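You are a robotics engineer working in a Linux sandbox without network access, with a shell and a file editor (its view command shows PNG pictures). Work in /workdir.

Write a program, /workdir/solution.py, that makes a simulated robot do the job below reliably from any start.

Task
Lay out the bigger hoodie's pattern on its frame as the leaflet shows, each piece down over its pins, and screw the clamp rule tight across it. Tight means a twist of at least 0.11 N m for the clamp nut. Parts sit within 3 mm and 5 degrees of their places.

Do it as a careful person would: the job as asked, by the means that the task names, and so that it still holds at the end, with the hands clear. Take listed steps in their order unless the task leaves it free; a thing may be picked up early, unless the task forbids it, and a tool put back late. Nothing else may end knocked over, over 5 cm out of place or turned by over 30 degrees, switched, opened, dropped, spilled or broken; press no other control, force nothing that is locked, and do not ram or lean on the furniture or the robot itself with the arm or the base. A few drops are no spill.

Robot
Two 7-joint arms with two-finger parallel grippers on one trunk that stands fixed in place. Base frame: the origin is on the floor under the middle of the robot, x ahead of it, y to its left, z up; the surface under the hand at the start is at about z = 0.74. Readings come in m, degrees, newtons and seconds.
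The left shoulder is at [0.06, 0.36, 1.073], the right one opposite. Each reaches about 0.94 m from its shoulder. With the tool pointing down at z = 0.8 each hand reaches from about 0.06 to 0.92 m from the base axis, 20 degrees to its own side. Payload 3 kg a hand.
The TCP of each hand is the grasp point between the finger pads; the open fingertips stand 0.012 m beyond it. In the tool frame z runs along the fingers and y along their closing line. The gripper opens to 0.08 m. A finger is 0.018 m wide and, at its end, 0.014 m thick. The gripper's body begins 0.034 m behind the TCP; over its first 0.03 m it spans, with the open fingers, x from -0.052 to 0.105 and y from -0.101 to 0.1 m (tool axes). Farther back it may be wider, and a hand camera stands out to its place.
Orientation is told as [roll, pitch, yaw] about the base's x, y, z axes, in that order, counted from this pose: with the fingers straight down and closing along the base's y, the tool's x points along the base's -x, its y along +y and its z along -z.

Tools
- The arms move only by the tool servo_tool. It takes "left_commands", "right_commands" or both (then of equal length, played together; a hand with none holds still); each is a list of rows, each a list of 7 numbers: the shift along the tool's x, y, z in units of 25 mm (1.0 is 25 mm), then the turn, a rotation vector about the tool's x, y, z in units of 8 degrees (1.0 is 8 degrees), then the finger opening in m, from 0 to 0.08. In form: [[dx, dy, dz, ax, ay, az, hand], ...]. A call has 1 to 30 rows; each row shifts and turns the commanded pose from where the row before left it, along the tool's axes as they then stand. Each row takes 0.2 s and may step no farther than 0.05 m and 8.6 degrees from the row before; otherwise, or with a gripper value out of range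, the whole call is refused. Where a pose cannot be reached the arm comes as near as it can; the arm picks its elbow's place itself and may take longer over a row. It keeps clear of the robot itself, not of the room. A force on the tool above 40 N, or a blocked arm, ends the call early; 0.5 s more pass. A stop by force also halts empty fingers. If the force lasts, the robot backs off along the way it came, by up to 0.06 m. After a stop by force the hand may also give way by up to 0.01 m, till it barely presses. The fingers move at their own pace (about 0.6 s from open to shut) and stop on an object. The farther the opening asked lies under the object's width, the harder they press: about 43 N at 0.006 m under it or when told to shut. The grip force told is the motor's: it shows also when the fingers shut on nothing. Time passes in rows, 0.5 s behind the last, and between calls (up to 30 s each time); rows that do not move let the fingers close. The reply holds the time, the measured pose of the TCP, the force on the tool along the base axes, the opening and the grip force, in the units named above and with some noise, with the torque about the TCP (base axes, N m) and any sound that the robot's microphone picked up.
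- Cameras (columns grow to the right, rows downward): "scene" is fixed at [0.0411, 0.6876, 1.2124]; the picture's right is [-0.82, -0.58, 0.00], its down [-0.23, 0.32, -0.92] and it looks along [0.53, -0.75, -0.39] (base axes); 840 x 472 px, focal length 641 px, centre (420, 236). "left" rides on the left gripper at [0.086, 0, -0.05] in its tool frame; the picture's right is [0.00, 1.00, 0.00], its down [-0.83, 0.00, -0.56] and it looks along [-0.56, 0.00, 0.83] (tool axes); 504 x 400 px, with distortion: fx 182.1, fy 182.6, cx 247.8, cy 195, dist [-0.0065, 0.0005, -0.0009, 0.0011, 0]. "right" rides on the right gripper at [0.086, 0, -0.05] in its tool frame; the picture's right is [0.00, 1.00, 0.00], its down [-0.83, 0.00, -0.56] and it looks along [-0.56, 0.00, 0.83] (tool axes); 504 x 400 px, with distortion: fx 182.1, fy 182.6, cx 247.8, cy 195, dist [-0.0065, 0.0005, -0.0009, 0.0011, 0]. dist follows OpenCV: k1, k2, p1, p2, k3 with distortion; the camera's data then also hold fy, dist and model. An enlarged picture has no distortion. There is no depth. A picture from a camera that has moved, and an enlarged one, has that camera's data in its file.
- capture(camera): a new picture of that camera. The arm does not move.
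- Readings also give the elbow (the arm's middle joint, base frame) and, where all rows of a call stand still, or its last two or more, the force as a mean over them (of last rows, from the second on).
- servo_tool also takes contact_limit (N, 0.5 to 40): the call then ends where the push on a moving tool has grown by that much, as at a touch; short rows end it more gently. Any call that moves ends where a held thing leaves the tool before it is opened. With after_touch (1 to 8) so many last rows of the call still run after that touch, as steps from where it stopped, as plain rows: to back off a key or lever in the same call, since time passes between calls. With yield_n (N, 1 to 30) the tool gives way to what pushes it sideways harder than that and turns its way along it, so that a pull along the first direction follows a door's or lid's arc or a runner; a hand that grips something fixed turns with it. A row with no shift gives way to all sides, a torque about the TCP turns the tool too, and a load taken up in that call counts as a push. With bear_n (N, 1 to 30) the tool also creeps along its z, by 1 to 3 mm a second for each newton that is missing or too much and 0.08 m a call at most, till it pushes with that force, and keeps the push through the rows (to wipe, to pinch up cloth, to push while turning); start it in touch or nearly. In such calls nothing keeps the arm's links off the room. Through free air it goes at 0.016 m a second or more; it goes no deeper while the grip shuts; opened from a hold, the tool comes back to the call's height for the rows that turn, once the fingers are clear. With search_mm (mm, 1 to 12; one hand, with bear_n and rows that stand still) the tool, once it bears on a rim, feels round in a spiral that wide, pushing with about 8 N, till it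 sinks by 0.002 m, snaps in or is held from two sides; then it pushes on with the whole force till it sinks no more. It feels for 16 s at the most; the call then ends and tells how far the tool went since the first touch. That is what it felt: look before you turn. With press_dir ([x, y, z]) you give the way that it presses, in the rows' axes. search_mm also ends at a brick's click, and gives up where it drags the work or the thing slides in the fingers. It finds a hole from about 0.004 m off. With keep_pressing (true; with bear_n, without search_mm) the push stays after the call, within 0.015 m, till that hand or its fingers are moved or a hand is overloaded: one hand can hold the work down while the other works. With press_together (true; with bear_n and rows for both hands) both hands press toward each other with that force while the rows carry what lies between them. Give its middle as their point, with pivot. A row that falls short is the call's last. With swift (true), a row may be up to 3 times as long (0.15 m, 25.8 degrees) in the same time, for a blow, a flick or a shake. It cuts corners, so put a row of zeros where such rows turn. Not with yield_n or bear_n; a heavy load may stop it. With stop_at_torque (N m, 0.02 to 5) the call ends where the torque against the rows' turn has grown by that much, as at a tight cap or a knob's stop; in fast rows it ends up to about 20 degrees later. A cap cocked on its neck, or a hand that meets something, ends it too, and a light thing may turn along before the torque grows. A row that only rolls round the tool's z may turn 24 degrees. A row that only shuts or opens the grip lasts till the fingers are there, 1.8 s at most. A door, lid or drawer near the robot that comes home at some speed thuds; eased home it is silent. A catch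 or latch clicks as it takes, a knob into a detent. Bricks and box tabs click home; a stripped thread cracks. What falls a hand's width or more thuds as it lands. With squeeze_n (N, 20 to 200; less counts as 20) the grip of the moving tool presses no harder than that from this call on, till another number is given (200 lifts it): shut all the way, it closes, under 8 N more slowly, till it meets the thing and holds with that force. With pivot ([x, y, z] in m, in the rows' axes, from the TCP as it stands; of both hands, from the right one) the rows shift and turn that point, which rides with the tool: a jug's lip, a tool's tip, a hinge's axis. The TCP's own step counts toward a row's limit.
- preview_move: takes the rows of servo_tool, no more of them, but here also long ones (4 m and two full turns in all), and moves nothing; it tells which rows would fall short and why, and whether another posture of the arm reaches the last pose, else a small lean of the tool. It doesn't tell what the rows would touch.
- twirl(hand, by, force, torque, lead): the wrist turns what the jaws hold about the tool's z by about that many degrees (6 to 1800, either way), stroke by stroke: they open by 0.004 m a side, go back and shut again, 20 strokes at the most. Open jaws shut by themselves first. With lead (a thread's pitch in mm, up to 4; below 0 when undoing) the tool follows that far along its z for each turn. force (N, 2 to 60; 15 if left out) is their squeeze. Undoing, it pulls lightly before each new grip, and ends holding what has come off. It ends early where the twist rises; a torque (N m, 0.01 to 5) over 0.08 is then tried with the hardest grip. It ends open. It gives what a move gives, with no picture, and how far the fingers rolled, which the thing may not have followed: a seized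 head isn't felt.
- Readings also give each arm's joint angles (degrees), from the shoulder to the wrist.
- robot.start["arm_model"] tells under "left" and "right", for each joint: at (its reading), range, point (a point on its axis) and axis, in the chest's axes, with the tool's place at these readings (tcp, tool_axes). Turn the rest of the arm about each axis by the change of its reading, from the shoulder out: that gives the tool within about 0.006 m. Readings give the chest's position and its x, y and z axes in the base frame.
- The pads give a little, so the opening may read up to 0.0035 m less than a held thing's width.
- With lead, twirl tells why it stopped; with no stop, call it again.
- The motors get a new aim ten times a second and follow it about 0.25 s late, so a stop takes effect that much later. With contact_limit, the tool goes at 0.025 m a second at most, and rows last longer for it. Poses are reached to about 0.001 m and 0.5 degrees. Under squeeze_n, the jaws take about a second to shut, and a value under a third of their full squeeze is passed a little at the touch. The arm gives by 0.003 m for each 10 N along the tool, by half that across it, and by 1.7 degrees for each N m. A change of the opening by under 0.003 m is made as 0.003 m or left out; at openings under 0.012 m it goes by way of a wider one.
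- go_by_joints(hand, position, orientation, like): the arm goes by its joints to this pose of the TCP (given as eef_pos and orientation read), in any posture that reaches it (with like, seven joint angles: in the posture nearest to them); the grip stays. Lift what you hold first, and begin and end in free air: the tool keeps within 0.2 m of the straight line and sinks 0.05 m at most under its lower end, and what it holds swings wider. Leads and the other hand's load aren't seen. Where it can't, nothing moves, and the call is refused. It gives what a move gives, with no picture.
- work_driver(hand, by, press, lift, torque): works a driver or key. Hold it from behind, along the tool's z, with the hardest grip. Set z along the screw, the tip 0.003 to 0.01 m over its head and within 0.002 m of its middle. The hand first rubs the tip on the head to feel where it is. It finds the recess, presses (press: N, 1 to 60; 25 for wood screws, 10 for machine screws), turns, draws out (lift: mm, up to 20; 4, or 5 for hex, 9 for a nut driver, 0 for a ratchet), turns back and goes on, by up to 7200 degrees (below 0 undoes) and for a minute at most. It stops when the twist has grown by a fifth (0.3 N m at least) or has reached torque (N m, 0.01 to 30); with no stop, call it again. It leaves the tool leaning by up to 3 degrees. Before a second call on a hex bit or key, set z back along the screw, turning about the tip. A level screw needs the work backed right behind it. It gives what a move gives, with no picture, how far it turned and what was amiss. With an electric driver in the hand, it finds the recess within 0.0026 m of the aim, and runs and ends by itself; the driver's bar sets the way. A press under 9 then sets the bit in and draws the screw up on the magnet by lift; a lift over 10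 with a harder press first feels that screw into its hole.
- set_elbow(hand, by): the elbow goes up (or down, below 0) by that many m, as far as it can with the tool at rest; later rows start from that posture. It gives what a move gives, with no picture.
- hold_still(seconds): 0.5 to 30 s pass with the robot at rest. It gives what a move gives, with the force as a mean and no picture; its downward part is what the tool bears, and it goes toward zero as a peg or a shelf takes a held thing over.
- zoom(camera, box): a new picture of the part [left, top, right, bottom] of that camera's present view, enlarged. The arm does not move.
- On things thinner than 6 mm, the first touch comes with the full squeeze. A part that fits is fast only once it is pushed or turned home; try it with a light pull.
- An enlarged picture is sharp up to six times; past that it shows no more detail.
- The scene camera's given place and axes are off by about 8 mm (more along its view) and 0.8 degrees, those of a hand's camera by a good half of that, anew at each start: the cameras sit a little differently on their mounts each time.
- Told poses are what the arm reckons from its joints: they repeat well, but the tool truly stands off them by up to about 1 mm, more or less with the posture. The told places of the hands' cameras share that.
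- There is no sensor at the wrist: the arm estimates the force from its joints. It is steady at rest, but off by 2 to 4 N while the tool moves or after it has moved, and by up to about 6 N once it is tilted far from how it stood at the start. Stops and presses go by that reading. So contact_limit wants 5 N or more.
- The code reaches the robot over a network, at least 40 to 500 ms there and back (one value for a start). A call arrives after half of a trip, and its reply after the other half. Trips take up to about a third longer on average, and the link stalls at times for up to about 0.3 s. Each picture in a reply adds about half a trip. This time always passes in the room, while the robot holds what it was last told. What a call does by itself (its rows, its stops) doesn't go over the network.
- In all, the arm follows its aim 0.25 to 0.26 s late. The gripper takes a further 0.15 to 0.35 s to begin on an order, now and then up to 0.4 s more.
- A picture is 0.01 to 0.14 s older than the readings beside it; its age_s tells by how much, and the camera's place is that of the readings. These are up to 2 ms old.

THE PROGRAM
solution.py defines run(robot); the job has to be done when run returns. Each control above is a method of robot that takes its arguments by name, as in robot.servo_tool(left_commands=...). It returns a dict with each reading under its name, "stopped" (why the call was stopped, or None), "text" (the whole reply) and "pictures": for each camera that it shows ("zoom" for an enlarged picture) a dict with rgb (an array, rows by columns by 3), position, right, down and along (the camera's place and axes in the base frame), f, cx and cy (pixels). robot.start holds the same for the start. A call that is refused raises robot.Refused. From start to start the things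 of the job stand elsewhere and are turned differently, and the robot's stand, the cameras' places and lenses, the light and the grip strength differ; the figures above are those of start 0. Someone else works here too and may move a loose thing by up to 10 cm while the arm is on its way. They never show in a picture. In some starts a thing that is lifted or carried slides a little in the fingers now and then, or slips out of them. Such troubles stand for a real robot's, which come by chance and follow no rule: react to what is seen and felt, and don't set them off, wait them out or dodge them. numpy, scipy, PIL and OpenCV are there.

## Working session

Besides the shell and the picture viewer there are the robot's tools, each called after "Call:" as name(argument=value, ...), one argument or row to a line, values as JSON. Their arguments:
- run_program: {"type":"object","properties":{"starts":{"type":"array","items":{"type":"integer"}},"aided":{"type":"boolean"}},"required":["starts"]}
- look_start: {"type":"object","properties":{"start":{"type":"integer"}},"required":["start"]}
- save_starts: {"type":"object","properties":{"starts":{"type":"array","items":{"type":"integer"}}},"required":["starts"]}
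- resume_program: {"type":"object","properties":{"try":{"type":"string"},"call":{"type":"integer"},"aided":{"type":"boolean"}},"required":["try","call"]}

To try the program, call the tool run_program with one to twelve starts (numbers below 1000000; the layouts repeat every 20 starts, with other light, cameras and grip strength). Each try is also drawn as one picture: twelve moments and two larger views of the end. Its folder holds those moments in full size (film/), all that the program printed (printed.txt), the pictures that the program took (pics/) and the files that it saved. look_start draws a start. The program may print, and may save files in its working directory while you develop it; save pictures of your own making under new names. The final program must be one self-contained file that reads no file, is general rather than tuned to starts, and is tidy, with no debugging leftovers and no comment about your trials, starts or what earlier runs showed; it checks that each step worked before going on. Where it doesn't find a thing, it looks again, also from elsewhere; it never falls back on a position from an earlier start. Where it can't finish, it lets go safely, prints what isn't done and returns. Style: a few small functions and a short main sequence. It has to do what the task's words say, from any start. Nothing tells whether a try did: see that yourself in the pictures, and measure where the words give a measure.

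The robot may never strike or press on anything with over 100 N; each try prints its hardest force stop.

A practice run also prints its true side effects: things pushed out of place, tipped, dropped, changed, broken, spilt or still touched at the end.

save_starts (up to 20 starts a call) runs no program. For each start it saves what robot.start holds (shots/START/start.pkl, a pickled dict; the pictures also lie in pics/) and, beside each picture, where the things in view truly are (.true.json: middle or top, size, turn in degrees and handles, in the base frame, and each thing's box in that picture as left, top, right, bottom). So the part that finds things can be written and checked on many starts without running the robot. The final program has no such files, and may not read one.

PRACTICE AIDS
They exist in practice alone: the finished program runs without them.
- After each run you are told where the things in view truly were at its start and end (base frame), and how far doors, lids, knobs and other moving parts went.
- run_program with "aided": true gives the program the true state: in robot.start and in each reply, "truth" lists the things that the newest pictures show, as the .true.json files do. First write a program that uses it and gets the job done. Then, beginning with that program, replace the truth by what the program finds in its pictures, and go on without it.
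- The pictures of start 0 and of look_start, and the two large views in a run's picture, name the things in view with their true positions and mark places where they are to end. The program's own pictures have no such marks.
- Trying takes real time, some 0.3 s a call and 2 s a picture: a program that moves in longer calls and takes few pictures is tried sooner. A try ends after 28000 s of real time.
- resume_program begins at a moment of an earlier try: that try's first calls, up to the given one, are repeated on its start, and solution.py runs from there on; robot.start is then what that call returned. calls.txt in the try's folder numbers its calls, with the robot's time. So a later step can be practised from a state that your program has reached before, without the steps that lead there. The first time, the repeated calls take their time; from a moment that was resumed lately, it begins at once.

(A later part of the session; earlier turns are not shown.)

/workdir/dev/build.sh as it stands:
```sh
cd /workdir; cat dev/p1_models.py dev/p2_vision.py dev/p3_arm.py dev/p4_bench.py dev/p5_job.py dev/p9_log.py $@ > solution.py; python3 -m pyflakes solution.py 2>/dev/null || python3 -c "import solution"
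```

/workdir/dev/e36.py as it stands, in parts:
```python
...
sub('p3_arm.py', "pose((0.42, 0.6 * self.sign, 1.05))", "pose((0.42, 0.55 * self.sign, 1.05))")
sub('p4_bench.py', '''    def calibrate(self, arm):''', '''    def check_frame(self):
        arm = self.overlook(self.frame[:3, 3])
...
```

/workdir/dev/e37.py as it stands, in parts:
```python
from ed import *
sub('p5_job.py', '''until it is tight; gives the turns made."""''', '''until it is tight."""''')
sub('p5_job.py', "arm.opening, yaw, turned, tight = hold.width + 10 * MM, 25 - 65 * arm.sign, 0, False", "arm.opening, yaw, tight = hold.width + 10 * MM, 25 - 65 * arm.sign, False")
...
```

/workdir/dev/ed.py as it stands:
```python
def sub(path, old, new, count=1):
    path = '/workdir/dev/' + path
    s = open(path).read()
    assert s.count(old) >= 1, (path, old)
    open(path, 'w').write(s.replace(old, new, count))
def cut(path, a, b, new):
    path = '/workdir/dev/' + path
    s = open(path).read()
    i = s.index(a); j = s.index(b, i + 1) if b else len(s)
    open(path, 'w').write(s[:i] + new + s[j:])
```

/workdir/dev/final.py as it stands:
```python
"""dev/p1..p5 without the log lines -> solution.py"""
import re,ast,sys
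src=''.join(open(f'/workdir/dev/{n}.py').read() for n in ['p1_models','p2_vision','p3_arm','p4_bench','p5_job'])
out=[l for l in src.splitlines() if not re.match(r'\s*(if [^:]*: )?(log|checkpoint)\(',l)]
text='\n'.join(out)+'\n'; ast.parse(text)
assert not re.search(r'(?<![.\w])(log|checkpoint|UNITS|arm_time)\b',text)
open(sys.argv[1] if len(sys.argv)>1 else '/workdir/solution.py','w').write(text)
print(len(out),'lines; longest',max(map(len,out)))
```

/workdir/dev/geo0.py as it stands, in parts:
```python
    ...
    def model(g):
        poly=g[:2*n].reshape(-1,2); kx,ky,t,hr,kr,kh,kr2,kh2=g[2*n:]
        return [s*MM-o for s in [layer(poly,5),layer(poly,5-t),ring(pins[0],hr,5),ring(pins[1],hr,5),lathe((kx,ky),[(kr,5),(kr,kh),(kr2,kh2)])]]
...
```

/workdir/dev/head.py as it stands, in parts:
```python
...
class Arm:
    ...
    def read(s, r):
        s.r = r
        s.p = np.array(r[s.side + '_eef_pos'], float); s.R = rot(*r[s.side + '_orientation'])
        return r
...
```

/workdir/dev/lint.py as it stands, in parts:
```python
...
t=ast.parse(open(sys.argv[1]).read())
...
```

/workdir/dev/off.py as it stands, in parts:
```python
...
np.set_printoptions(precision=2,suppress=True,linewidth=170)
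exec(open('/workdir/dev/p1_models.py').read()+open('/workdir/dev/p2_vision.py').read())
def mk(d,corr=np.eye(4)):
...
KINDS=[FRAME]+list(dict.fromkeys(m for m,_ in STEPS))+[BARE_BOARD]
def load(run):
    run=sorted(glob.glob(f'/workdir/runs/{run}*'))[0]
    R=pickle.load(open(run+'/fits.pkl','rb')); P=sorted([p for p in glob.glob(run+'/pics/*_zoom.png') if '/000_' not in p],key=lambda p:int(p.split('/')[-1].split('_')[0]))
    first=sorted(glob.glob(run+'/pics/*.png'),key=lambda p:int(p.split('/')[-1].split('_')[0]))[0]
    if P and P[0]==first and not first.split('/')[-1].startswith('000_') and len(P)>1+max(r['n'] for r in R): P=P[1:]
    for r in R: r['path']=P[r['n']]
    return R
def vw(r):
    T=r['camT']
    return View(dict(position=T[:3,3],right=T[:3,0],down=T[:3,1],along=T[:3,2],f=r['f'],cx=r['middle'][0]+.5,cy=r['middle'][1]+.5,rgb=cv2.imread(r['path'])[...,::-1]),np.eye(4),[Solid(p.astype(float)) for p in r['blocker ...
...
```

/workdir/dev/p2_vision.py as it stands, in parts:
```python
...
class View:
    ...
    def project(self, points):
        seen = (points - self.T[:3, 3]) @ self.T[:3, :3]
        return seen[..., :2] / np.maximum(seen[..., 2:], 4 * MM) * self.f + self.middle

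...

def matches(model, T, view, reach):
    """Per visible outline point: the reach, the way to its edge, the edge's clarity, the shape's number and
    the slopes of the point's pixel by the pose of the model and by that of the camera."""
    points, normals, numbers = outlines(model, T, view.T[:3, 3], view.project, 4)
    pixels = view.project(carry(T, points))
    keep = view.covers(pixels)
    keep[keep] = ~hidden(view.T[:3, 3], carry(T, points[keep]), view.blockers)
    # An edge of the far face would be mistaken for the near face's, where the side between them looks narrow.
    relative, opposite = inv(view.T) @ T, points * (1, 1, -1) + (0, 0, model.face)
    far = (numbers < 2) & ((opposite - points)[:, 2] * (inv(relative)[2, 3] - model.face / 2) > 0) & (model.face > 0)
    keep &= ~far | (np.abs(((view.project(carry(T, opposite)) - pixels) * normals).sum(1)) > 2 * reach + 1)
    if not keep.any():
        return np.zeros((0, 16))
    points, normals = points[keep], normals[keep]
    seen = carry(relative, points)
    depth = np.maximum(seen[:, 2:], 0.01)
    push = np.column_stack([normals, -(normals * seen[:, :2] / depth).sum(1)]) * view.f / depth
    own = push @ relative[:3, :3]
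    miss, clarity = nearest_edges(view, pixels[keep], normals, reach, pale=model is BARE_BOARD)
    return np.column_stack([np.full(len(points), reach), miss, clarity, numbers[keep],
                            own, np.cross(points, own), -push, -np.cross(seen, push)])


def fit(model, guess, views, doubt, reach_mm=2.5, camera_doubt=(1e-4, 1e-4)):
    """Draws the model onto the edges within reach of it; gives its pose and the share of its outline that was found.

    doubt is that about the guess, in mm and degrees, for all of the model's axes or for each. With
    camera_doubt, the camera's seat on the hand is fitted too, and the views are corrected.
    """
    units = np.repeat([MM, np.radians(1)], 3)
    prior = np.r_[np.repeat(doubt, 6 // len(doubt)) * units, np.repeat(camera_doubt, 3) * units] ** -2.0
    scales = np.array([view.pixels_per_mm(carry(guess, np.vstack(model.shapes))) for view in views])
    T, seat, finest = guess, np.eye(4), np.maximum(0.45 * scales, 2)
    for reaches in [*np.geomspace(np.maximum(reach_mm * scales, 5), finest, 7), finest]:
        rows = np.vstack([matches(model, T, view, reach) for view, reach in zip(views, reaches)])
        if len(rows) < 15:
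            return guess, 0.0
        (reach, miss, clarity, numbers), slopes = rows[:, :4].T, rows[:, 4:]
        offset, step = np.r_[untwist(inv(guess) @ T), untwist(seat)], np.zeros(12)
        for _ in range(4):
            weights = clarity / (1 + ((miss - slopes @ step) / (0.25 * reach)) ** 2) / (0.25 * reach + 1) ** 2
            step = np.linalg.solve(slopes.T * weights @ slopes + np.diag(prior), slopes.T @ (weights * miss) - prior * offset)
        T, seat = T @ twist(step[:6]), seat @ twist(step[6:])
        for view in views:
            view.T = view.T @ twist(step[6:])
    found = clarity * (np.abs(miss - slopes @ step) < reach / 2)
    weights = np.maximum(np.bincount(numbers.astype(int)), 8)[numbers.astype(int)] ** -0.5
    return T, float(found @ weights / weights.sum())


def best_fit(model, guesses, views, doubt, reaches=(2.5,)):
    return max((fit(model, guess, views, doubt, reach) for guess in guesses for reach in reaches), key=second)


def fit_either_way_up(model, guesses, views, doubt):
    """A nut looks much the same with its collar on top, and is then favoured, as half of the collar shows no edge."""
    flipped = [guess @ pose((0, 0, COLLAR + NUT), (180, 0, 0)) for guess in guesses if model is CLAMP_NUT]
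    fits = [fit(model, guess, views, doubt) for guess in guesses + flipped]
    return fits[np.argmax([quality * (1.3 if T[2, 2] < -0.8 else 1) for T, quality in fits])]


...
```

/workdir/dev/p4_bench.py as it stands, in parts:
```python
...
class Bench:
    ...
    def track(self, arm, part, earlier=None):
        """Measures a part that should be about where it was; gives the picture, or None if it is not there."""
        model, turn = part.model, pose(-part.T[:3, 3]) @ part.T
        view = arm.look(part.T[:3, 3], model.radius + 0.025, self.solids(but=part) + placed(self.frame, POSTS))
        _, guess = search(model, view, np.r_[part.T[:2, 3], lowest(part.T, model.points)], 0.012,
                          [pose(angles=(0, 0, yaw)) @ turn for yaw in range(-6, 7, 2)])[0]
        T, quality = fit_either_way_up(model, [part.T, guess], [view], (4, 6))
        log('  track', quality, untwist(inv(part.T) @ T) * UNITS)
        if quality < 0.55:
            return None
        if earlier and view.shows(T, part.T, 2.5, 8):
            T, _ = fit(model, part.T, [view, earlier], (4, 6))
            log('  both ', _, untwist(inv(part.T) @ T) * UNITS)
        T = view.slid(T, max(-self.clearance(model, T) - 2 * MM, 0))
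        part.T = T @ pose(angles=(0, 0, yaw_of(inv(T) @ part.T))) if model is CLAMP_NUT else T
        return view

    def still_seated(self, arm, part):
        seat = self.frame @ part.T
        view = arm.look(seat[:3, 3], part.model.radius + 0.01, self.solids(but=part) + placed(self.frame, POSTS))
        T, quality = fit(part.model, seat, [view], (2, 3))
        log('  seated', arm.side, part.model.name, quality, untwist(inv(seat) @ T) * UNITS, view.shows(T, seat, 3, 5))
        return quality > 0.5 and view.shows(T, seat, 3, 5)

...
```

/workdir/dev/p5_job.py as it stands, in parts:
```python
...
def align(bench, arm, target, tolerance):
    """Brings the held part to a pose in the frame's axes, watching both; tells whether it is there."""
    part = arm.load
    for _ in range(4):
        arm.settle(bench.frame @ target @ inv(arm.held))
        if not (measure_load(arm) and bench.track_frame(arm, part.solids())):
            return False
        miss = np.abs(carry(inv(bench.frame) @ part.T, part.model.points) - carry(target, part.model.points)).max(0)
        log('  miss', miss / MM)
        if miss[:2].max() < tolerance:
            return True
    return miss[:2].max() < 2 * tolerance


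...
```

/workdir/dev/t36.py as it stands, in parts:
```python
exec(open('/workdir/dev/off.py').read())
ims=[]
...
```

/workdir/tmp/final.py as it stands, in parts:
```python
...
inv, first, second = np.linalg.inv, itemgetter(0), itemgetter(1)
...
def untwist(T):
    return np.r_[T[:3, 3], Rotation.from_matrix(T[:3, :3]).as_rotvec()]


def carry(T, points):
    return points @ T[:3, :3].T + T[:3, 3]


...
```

View /workdir/tmp/a.png

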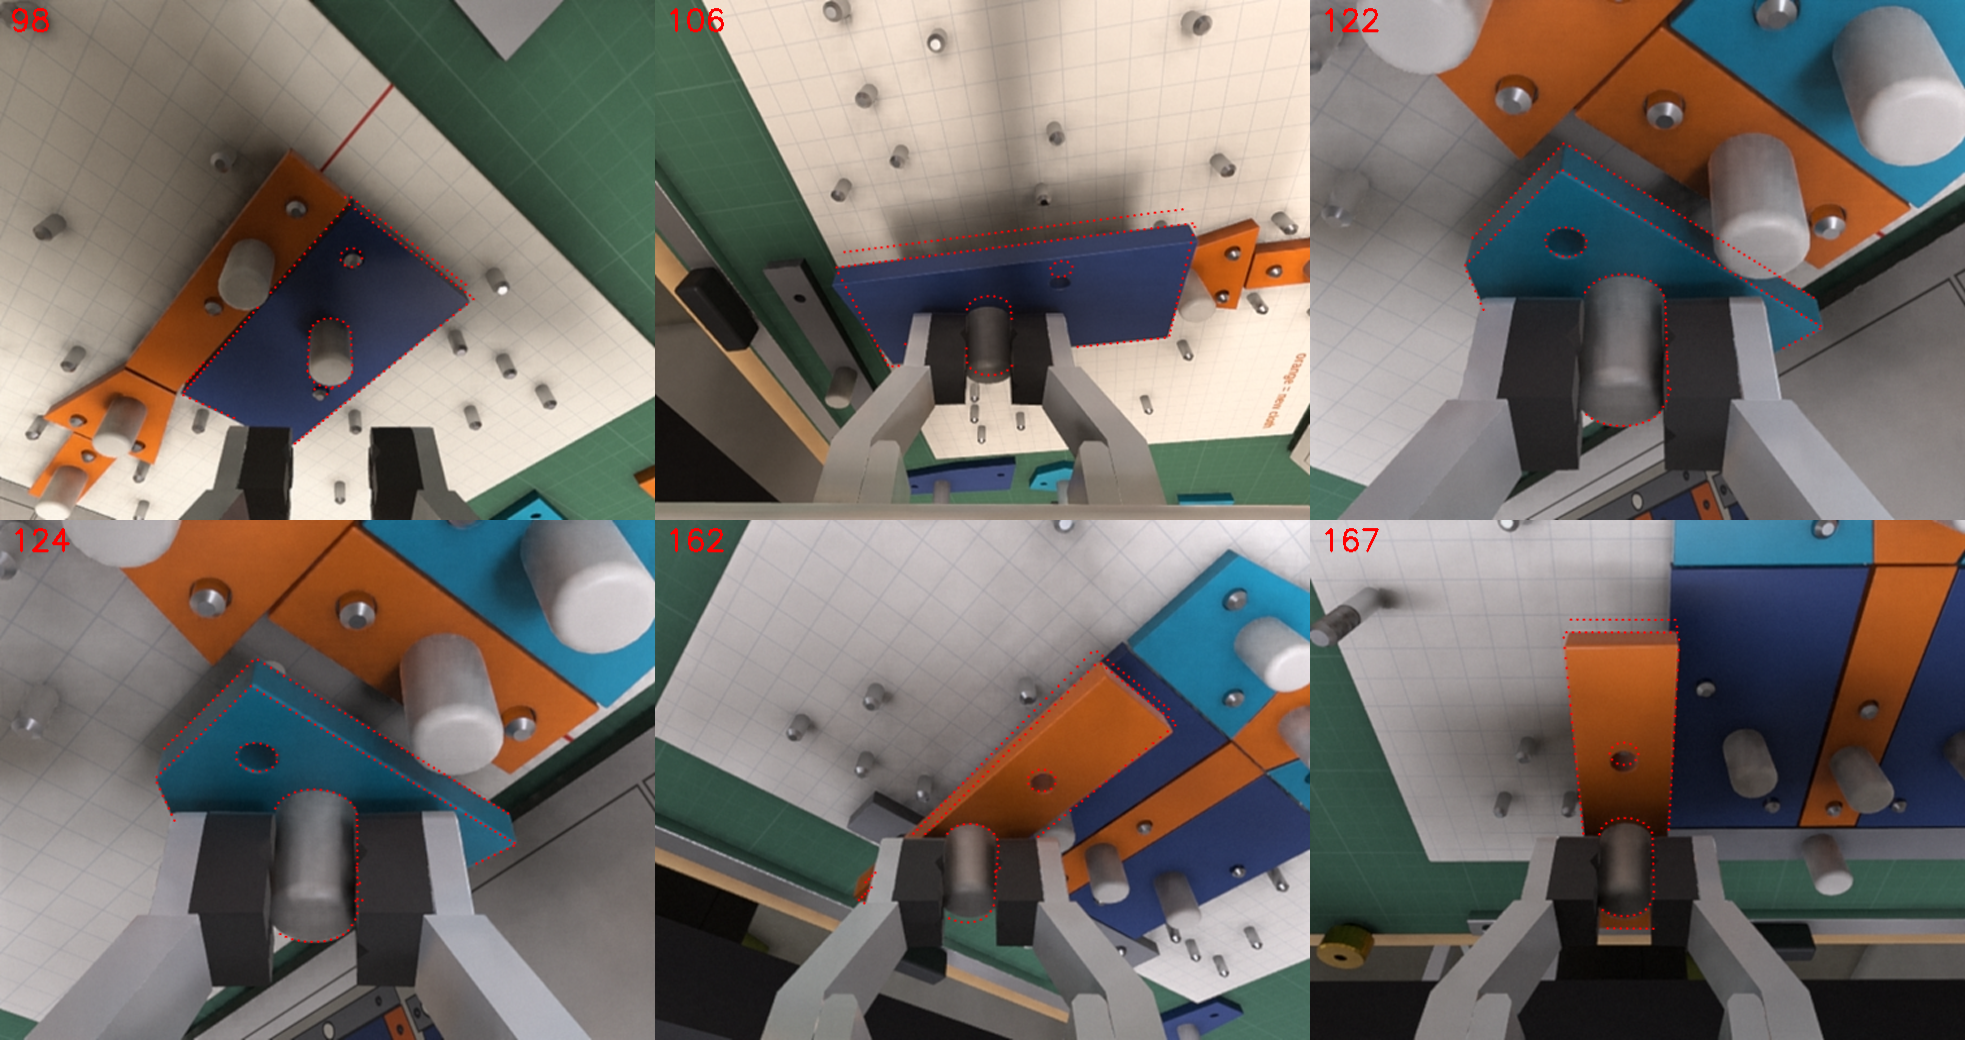

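```bash
cd /workdir/dev && cp p2_vision.py ../tmp/p2_before.py && cat > e38.py <<'E'
from ed import *
sub('p2_vision.py', "def matches(model, T, view, reach):", "def matches(model, T, view, reach, outer):")
sub('p2_vision.py', '''    # An edge of the far face would be mistaken for the near face's, where the side between them looks narrow.
    relative, opposite = inv(view.T) @ T, points * (1, 1, -1) + (0, 0, model.face)
    far = (numbers < 2) & ((opposite - points)[:, 2] * (inv(relative)[2, 3] - model.face / 2) > 0) & (model.face > 0)
    keep &= ~far | (np.abs(((view.project(carry(T, opposite)) - pixels) * normals).sum(1)) > 2 * reach + 1)
''', '''    # Where a plate's side looks narrow, its two edges would be mistaken for each other: only the inner or the outer counts.
    relative, opposite = inv(view.T) @ T, points * (1, 1, -1) + (0, 0, model.face)
    far = (opposite - points)[:, 2] * (inv(relative)[2, 3] - model.face / 2) > 0
    side = ((view.project(carry(T, opposite)) - pixels) * normals).sum(1)
    keep &= (numbers > 1) | (model.face == 0) | (np.abs(side) > 2 * reach + 1) | (side < 0 if outer else ~far)
''')
sub('p2_vision.py', "def fit(model, guess, views, doubt, reach_mm=2.5, camera_doubt=(1e-4, 1e-4)):", "def fit(model, guess, views, doubt, reach_mm=2.5, camera_doubt=(1e-4, 1e-4), outer=False):")
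sub('p2_vision.py', "matches(model, T, view, reach) for", "matches(model, T, view, reach, outer) for")
E
python3 e38.py; cd ..; cat > dev/t37.py <<'E'
exec(open('/workdir/dev/off.py').read())
from multiprocessing import Pool
cv2.setNumThreads(1)
def one(run):
    R=load(run); out=[]; done=set()
    for r in R:
        m=KINDS[r['kind']]
        if r['n'] in done or len(r['ns'])>1 or m.face==0 or not r['args'] or r['args'][0] not in ((2,5),(4,6)): continue
        done.add(r['n']); rs=[x for x in R if x['n']==r['n'] and len(x['ns'])==1]; b=max(rs,key=lambda x:x['q'])
        v=vw(r); held=r['args'][0]==(2,5)
        res=[fit(m,r['guess'],[v],r['args'][0],reach,outer=o) for reach,o in [(1,False),(2.5,True)]]
        out.append((run,r['n'],m.name,held,b['q'],r['guess'],b['T'],res))
    return out
runs=[p.split('/')[-1] for p in sorted(glob.glob('/workdir/runs/03[37]_*'))]
with Pool(8) as p: O=sum(p.map(one,runs),[])
pickle.dump(O,open('/workdir/tmp/O.pkl','wb'))
E
nproc; time python3 dev/t37.py; cat > dev/t38.py <<'E'
exec(open('/workdir/dev/off.py').read())
O=pickle.load(open('/workdir/tmp/O.pkl','rb')); U=np.repeat([1000,57.3],3)
for held in (True,False):
    A=[o for o in O if o[3]==held and o[4]>0.3]
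    q=np.array([[o[4],o[7][0][1],o[7][1][1]] for o in A])
    print('held' if held else 'track',len(A),'mean',q.mean(0),'<.75',(q<.75).sum(0),'max(0,1)',(q[:,:2].max(1)<.75).sum(),'max(0,2)',(q[:,::2].max(1)<.75).sum())
    for o in sorted(A,key=lambda o:o[4])[:14]:
        print(o[0][-2:],o[1],o[2][:9],'%.2f'%o[4],np.round(untwist(inv(o[5])@o[6])*U,1),*['%.2f'%x[1] for x in o[7]],np.round(untwist(inv(o[5])@o[7][1][0])*U,1))
E
python3 dev/t38.py
```

```text
2
held 971 mean [0.9  0.89 0.89] <.75 [12 23 17] max(0,1) 10 max(0,2) 6
77 162 side pane 0.39 [ 1.2 -1.   2.3 -6.6  0.1  3. ] 0.67 0.80 [-0.5 -1.2  0.   1.7 -0.1 -0.4]
77 167 side pane 0.48 [ 1.  -0.   0.6 -0.6  1.  -0.2] 0.49 0.91 [-1.5  0.1 -0.2 -0.  -0.1 -0.3]
71 106 front 0.49 [ 0.1  1.4 -0.6  2.8  1.1 -1.2] 0.49 0.49 [ 0.1  1.4 -0.6  2.7  1.2 -1.2]
69 115 front 0.59 [ 0.3 -0.3  0.8 -0.   0.   0. ] 0.59 0.54 [-1.4 -0.4  1.1 -0.  -0.7 -0.3]
69 113 front 0.60 [-0.7 -0.2  0.2  0.2  0.   0.3] 0.60 0.89 [ 1.7  0.2 -0.4  0.5  0.7  0.6]
69 111 front 0.62 [-1.2 -0.7  0.6 -0.2 -0.6 -0.4] 0.62 0.94 [ 1.3 -0.2 -0.1  0.3 -0.  -0.1]
73 99 hood guss 0.70 [ 0.6 -0.2 -0.3  0.4 -0.4 -0.1] 0.69 0.71 [ 0.5 -0.2 -0.3  0.5 -0.3 -0.2]
77 220 sleeve 0.73 [ 2.2 -1.9  0.   2.  -0.5  0.4] 0.65 0.63 [-0.  -0.2 -1.6  1.1 -0.3  0.6]
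59 90 hood guss 0.73 [-0.1  0.  -0.7  0.1 -0.1  0.1] 0.71 0.73 [-0.1  0.  -0.7  0.1 -0.1  0.1]
55 92 centre st 0.74 [ 0.4  0.3 -0.2  0.4 -0.1 -0. ] 0.73 0.74 [ 0.4  0.3 -0.2  0.4 -0.1 -0. ]
77 214 sleeve 0.74 [ 0.6  0.5 -0.2  0.5 -0.3 -0.2] 0.77 0.79 [ 0.8  0.6 -0.4  0.9 -0.3 -0. ]
44 151 hood half 0.75 [-0.3  0.8  0.8 -1.6 -1.3  0.6] 0.90 0.75 [-0.3  0.3  0.5 -2.6 -0.5  0.2]
59 88 hood guss 0.75 [-0.6  0.1 -0.1  0.5  0.4 -0. ] 0.77 0.98 [-0.8  0.1  0.   0.2  2.1  0.1]
67 112 hood half 0.76 [-0.3 -0.2 -0.7 -0.5  0.  -0. ] 0.75 0.77 [-0.3 -0.2 -0.7 -0.4  0.  -0. ]
track 1339 mean [0.93 0.92 0.92] <.75 [70 60 50] max(0,1) 43 max(0,2) 21
65 90 front 0.31 [-3.  -4.3 -1.3 -3.6 -0.7 -7.8] 0.19 0.23 [-1.5 -0.1 -1.5  1.8  0.9 -2. ]
49 179 cuff 0.31 [-3.4 -0.6 -2.3  0.8 -4.8 -2.3] 0.36 0.31 [-3.1 -0.7 -2.2  0.4 -4.7 -1.3]
74 189 side pane 0.37 [ 6.5 -4.2  2.3  1.5  3.8 -0.1] 0.14 0.17 [ 1.3  0.7 -1.4  0.5 -0.1 -3.1]
69 189 cuff 0.38 [-0.2  0.9 -1.1 -0.1 -7.9 -0. ] 0.30 0.38 [-0.2  0.9 -1.1 -0.1 -7.9 -0. ]
72 229 cuff 0.45 [-0.  -9.7  5.7  0.8  0.5 -0.1] 0.20 0.26 [ 0.1  0.1  3.3 -0.6 -2.3 -0.6]
74 291 clamp nut 0.45 [   1.1   -0.7    8.6 -176.7   -0.3    1.5] 0.14 0.15 [ 1.3 -0.7 -0.9  1.1 -3.3  1.4]
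72 235 cuff 0.47 [ 1.1  8.6  6.7  0.2 -0.2 -0.4] 0.23 0.25 [  1.4   0.9  -0.6   1.1 -12.3   0.7]
71 101 front 0.54 [-1.2 -0.3 -1.1 -0.2 -0.7 -0. ] 0.72 0.94 [ 2.6  1.9 -3.4 -0.7 -0.8 -0.1]
48 250 clamp nut 0.60 [ 1.1 -0.5 -1.4 -3.5 -0.3  1.9] 0.59 0.59 [ 1.1 -0.5 -1.4 -3.5 -0.4  1.9]
71 104 front 0.60 [ 3.3  4.1 -2.9 -5.1 -0.  -0.5] 0.29 0.53 [ 3.   0.4 -3.6  0.7 -1.2 -0.1]
48 248 clamp nut 0.63 [  4.6  -8.5 -15.3   1.3  -6.    1. ] 0.09 0.19 [ 0.8 -0.4 -2.9 -1.  -1.1  2.1]
74 145 front 0.64 [-0.5  1.   1.1 -1.8  0.5 -0.2] 0.86 0.90 [ 0.  -0.4 -0.2 -0.   0.1 -0. ]
77 94 front 0.64 [-0.3 -1.   0.5  1.8  0.4  0.1] 0.87 0.92 [-0.1  0.1 -0.3 -0.5  0.4  0.2]
42 97 front 0.64 [-2.  -1.6  2.4 -1.4  2.1  1.8] 0.86 0.94 [-0.1  0.2 -0.2 -0.3  0.1 -0.1]
real	2m52.129s
user	5m35.594s
sys	0m1.933s
```

```bash
cd /workdir/dev && cat > e39.py <<'E'
from ed import *
sub('p2_vision.py', '''    return max((fit(model, guess, views, doubt, reach) for guess in guesses for reach in reaches), key=second)
''', '''    tries = product(guesses, reaches, [False] if model in (FRAME, CLAMP_NUT) else [False, True])
    return max((fit(model, guess, views, doubt, reach, outer=outer) for guess, reach, outer in tries), key=second)
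''')
sub('p2_vision.py', "fits = [fit(model, guess, views, doubt) for guess in guesses + flipped]", "fits = [best_fit(model, [guess], views, doubt) for guess in guesses + flipped]")
sub('p2_vision.py', '''    camera_doubt, the camera's seat on the hand is fitted too, and the views are corrected.
''', '''    camera_doubt, the camera's seat on the hand is fitted too, and the views are corrected. With outer,
    a plate's silhouette is followed rather than the crease just inside it.
''')
sub('p4_bench.py', "T, _ = fit(model, part.T, [view, earlier], (4, 6))", "T, _ = best_fit(model, [part.T], [view, earlier], (4, 6))")
sub('p4_bench.py', "T, quality = fit(part.model, seat, [view], (2, 3))", "T, quality = best_fit(part.model, [seat], [view], (2, 3))")
sub('p5_job.py', '''    part = arm.load
    for _ in range(4):''', '''    part, underside = arm.load, arm.load.model.shapes[1]
    for _ in range(4):''')
sub('p5_job.py', "part.T, part.model.points) - carry(target, part.model.points)).max(0)", "part.T, underside) - carry(target, underside)).max(0)")
E
python3 e39.py; cd ..
cat > dev/t39.py <<'E'
exec(open('/workdir/dev/off.py').read())
O=pickle.load(open('/workdir/tmp/O.pkl','rb')); U=np.repeat([1000,57.3],3)
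# where the outer pass wins, how far does the answer move?
for held in (True,False):
    A=[o for o in O if o[3]==held and o[4]>0.55 and o[7][1][1]>o[4] and 'nut' not in o[2]]
    d=np.array([np.abs(untwist(inv(o[6])@o[7][1][0])*U) for o in A]); g=np.array([o[7][1][1]-o[4] for o in A])
    print(held,len(A),'small gain:',(g<.03).sum(),np.percentile(d[g<.03],[50,95,100],axis=0).round(1).tolist(),'large',np.percentile(d[g>=.03],[50,95,100],axis=0).round(1).tolist())
E
python3 dev/t39.py; grep -n "outer" dev/p2_vision.py | cut -c1-150
```

```text
True 255 small gain: 223 [[0.0, 0.0, 0.0, 0.0, 0.0, 0.0], [0.4, 0.5, 0.3, 0.9, 0.9, 0.6], [1.6, 0.9, 1.6, 1.6, 2.1, 1.6]] large [[0.1, 0.2, 0.1, 0.8, 0.4, 0.3], [1.4, 1.2, 0.6, 3.6, 2.0, 1.5], [2.5, 1.7, 0.7, 4.1, 2.1, 2.2]]
False 431 small gain: 308 [[0.0, 0.0, 0.0, 0.0, 0.0, 0.0], [0.4, 0.3, 0.6, 0.4, 0.4, 0.2], [1.1, 1.4, 1.5, 1.1, 1.2, 1.5]] large [[0.4, 0.3, 0.6, 0.3, 0.2, 0.1], [2.7, 1.7, 2.7, 1.4, 0.6, 0.5], [3.7, 1.9, 3.4, 2.3, 2.1, 1.9]]
46:        inner, outer = self.colours[inside > 0], self.colours[cv2.dilate(inside, np.ones((15, 15))) > inside]
47:        return np.abs(np.log(np.median(inner, 0) / np.median(outer, 0))).max() if len(outer) else 0
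104:def matches(model, T, view, reach, outer):
111:    # Where a plate's side looks narrow, its two edges would be mistaken for each other: only the inner or the outer counts.
115:    keep &= (numbers > 1) | (model.face == 0) | (np.abs(side) > 2 * reach + 1) | (side < 0 if outer else ~far)
128:def fit(model, guess, views, doubt, reach_mm=2.5, camera_doubt=(1e-4, 1e-4), outer=False):
132:    camera_doubt, the camera's seat on the hand is fitted too, and the views are corrected. With outer,
140:        rows = np.vstack([matches(model, T, view, reach, outer) for view, reach in zip(views, reaches)])
158:    return max((fit(model, guess, views, doubt, reach, outer=outer) for guess, reach, outer in tries), key=second)
```

```bash
cd /workdir && ls runs | tail -4 && sed -n '/^def best_fit/,/^def edge_maps/p' dev/p2_vision.py && sed -n '/^def align/,/^def put/p;/^def clamp/,$p' dev/p5_job.py
```

```text
037_start76
037_start77
037_start78
038_start73
def best_fit(model, guesses, views, doubt, reaches=(2.5,)):
    tries = product(guesses, reaches, [False] if model in (FRAME, CLAMP_NUT) else [False, True])
    return max((fit(model, guess, views, doubt, reach, outer=outer) for guess, reach, outer in tries), key=second)


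def fit_either_way_up(model, guesses, views, doubt):
    """A nut looks much the same with its collar on top, and is then favoured, as half of the collar shows no edge."""
    flipped = [guess @ pose((0, 0, COLLAR + NUT), (180, 0, 0)) for guess in guesses if model is CLAMP_NUT]
    fits = [best_fit(model, [guess], views, doubt) for guess in guesses + flipped]
    return fits[np.argmax([quality * (1.3 if T[2, 2] < -0.8 else 1) for T, quality in fits])]


def edge_maps(view, middle, cells, cell):
def align(bench, arm, target, tolerance):
    """Brings the held part to a pose in the frame's axes, watching both; tells whether it is there."""
    part, underside = arm.load, arm.load.model.shapes[1]
    for _ in range(4):
        arm.settle(bench.frame @ target @ inv(arm.held))
        if not (measure_load(arm) and bench.track_frame(arm, part.solids())):
            return False
        miss = np.abs(carry(inv(bench.frame) @ part.T, underside) - carry(target, underside)).max(0)
        log('  miss', miss / MM)
        if miss[:2].max() < tolerance:
            return True
    return miss[:2].max() < 2 * tolerance


def put(bench, arm, seat):
def clamp(bench):
    """Tightens the nuts in turn until they give no more; one alone would lever the rule's far end up."""
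    left, right = bench.laid[LEFT_NUT], bench.laid[RIGHT_NUT]
    turn_nut(bench, left, gap=0.8 * MM)
    turn_nut(bench, right)
    checkpoint(bench, 'second tight')
    for nut in (left, right) * 3:
        before = nut.T[2, 3]
        turn_nut(bench, nut)
        if nut is right and before - nut.T[2, 3] < 0.4 * MM:
            return
    raise Stuck("the clamp nuts do not stay tight")


def withdraw(bench):
    """Puts down whatever a hand still holds and takes both hands clear."""
    for arm in bench.arms:
        with suppress(bench.robot.Refused):
            if holds(arm):
                set_aside(bench, arm)
                let_go(arm)
            bench.park(arm)


def run(robot):
    bench, tight = Bench(robot), False
    try:
        bench.survey()
        lay_out(bench, PIECES)
        for step in (RULE_STEP, LEFT_NUT, RIGHT_NUT):
            lay(bench, step)
        checkpoint(bench, 'laid')
        clamp(bench)
        tight = True
        lay_out(bench, UNCOVERED)
        print("Done: the pattern is laid out and the clamp rule is screwed tight.")
    except Exception as trouble:
        log('TRACE', *__import__('traceback').format_exc().splitlines()[-7:])
        undone = [f"lay the {model.name}" for step, (model, _) in enumerate(STEPS) if step not in bench.laid]
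        print(f"Stopped: {trouble}. Not done: {', '.join(undone + ['screw the clamp rule tight'] * (not tight))}.")
    withdraw(bench)
```

```bash
cd /workdir && sh dev/build.sh && cp solution.py tmp/solution_039_dev.py && python3 dev/final.py && python3 dev/lint.py solution.py && python3 -c "import solution" && grep -n -i "start [0-9]\|trial\|debug\|pickle\|open(\|truth\|import " solution.py; sed -n '/    def still_seated/,/^# ---.*choosing/p;/^def carry_out/,/^# ---.*clamping/p;/^def turn_nut/,/^def clamp/p' solution.py; python3 - <<'E'
import json
d=json.load(open('/workdir/shots/1/pics/000_left.true.json'))
print([k for k in d]); print([t for t in d['things'] if 'cuff' in t['name']][:1])
E
```

```text
1253 lines; longest 130
undefined []
unused ['_', 'run', '__init__']
unused attrs set()
7:from contextlib import suppress
8:from dataclasses import dataclass
9:from functools import lru_cache
10:from itertools import product
11:from operator import itemgetter
13:import cv2
14:import numpy as np
15:from scipy.spatial import ConvexHull
16:from scipy.spatial.transform import Rotation
    def still_seated(self, arm, part):
        seat = self.frame @ part.T
        view = arm.look(seat[:3, 3], part.model.radius + 0.01, self.solids(but=part) + placed(self.frame, POSTS))
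        T, quality = best_fit(part.model, [seat], [view], (2, 3))
        return quality > 0.5 and view.shows(T, seat, 3, 5)

    def inspect(self, steps):
        """Tells whether these steps' pieces are on their seats; those that no picture shows there are looked for."""
        for (_, _, shift, yaw), side in product(SWEEPS, (-1, 1)):
            arm = self.overlook(carry(self.site, np.array([0, 0.1 * side, 0])), shift, yaw)
            if not self.track_frame(arm):
                self.find_frame(arm)
            steps = [step for step in steps if not self.still_seated(arm, self.laid[step])]
            if not steps:
                return True
        strays = [self.laid.pop(step) for step in steps]
        self.find([part.model for part in strays], carry(self.frame, strays[0].T[:3, 3]))
        return False


# ---------------------------------------------------------------- choosing grips
def carry_out(bench, part, plan):
    """Moves a part as planned and looks at it; tells whether it was seen, and whether it lies on its seat."""
    arm = plan.arm
    down = pick(bench, arm, part, plan.hold, plan.grip) and plan.seating is not None and put(bench, arm, plan.seating)
    if not down and holds(arm):
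        set_aside(bench, arm)
    let_go(arm)
    view = bench.track(arm, part)
    if tilt_of(arm.T @ DOWN) > 20:
        bench.reset(arm)
    if not (down and bench.track_frame(arm, part.solids())):
        bench.check_frame()
    seen = view is not None
    return seen, seen and down and view.shows(part.T, bench.frame @ plan.seating, 2, 8 if part.model is CLAMP_NUT else 3)


def lay(bench, step):
    """Lays the nearest part that a step takes, trying other grips and looking for it anew until it lies on its seat."""
    (model, seat), failed = STEPS[step], []
    for attempt in range(14):
        parts = [part for part in bench.loose if part.model is model]
        part = min(parts, key=lambda part: np.linalg.norm((part.T - bench.frame @ seat)[:3, 3]))
        plan = plan_laying(bench, part, seat, failed) or plan_shifting(bench, part, failed)
        if plan is None:
            bench.find_again(part, 0.1)
            for arm in bench.arms:
                bench.reset(arm)
            continue
        failed.append((plan.arm, plan.poses[0]))
        seen, seated = carry_out(bench, part, plan)
        if seated:
            bench.loose.remove(part)
            bench.laid[step] = Part(model, plan.seating)
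            return
        if not seen or attempt > 1:
            bench.find_again(part, 0.1 * (attempt > 1))
    raise Stuck(f"the {model.name} is not laid")


def lay_out(bench, steps):
    """Lays the pieces that are not on their seats, in the leaflet's order, until all are seen there together."""
    for _ in range(4):
        for step in steps:
            if step not in bench.laid:
                lay(bench, step)
        if bench.inspect(steps):
            return
    raise Stuck("the pieces do not stay on their pins")


# ---------------------------------------------------------------- clamping
def turn_nut(bench, nut, gap=None):
    """Screws a nut down to a gap above the rule or, given none, until it is tight."""
    arm, hold = bench.arms[int(nut.T[1, 3] < 0)], CLAMP_NUT.holds[0]
    arm.opening, yaw, tight = hold.width + 10 * MM, 25 - 65 * arm.sign, False
    for _ in range(10):
        grip = pose(angles=(0, 0, yaw - yaw_of(nut.T))) @ grips(hold)[0]
        if not (bench.travel(arm, backed(bench.frame @ nut.T @ grip, 20 * MM)) and measure_nut(bench, arm, nut)):
            bench.check_frame()
            yaw -= 15 * arm.sign
            continue
        height = nut.T[2, 3] - PLATE - RULE
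        if tight and height < 2 * MM or gap and height < gap + 0.3 * MM:
            return
        arm.move(bench.frame @ nut.T @ grip, step=4 * MM, contact_limit=12)
        arm.settle(bench.frame @ nut.T @ grip, contact_limit=12)
        turns, tight = arm.twirl(np.clip((height - (gap or -PITCH)) / PITCH, 0.3, 3))
        nut.T = raised(nut.T, -turns * PITCH)
        arm.move(backed(arm.aim, 20 * MM))
    raise Stuck("a clamp nut does not go down on its stud")


def clamp(bench):
['time_s', 'things']
[{'name': 'cuff piece', 'centre': [0.76, 0.331, 0.76], 'size': [0.036, 0.022, 0.023], 'yaw': 85.0, 'tilt': 0, 'foot_top_z': [0.749, 0.772], 'box': [230, 209, 244, 220]}]
```

```bash
cd /workdir && cp solution.py tmp/final_039.py && md5sum solution.py
```

```text
6a6e8aaf572bc695873765d96277e69e  solution.py
```

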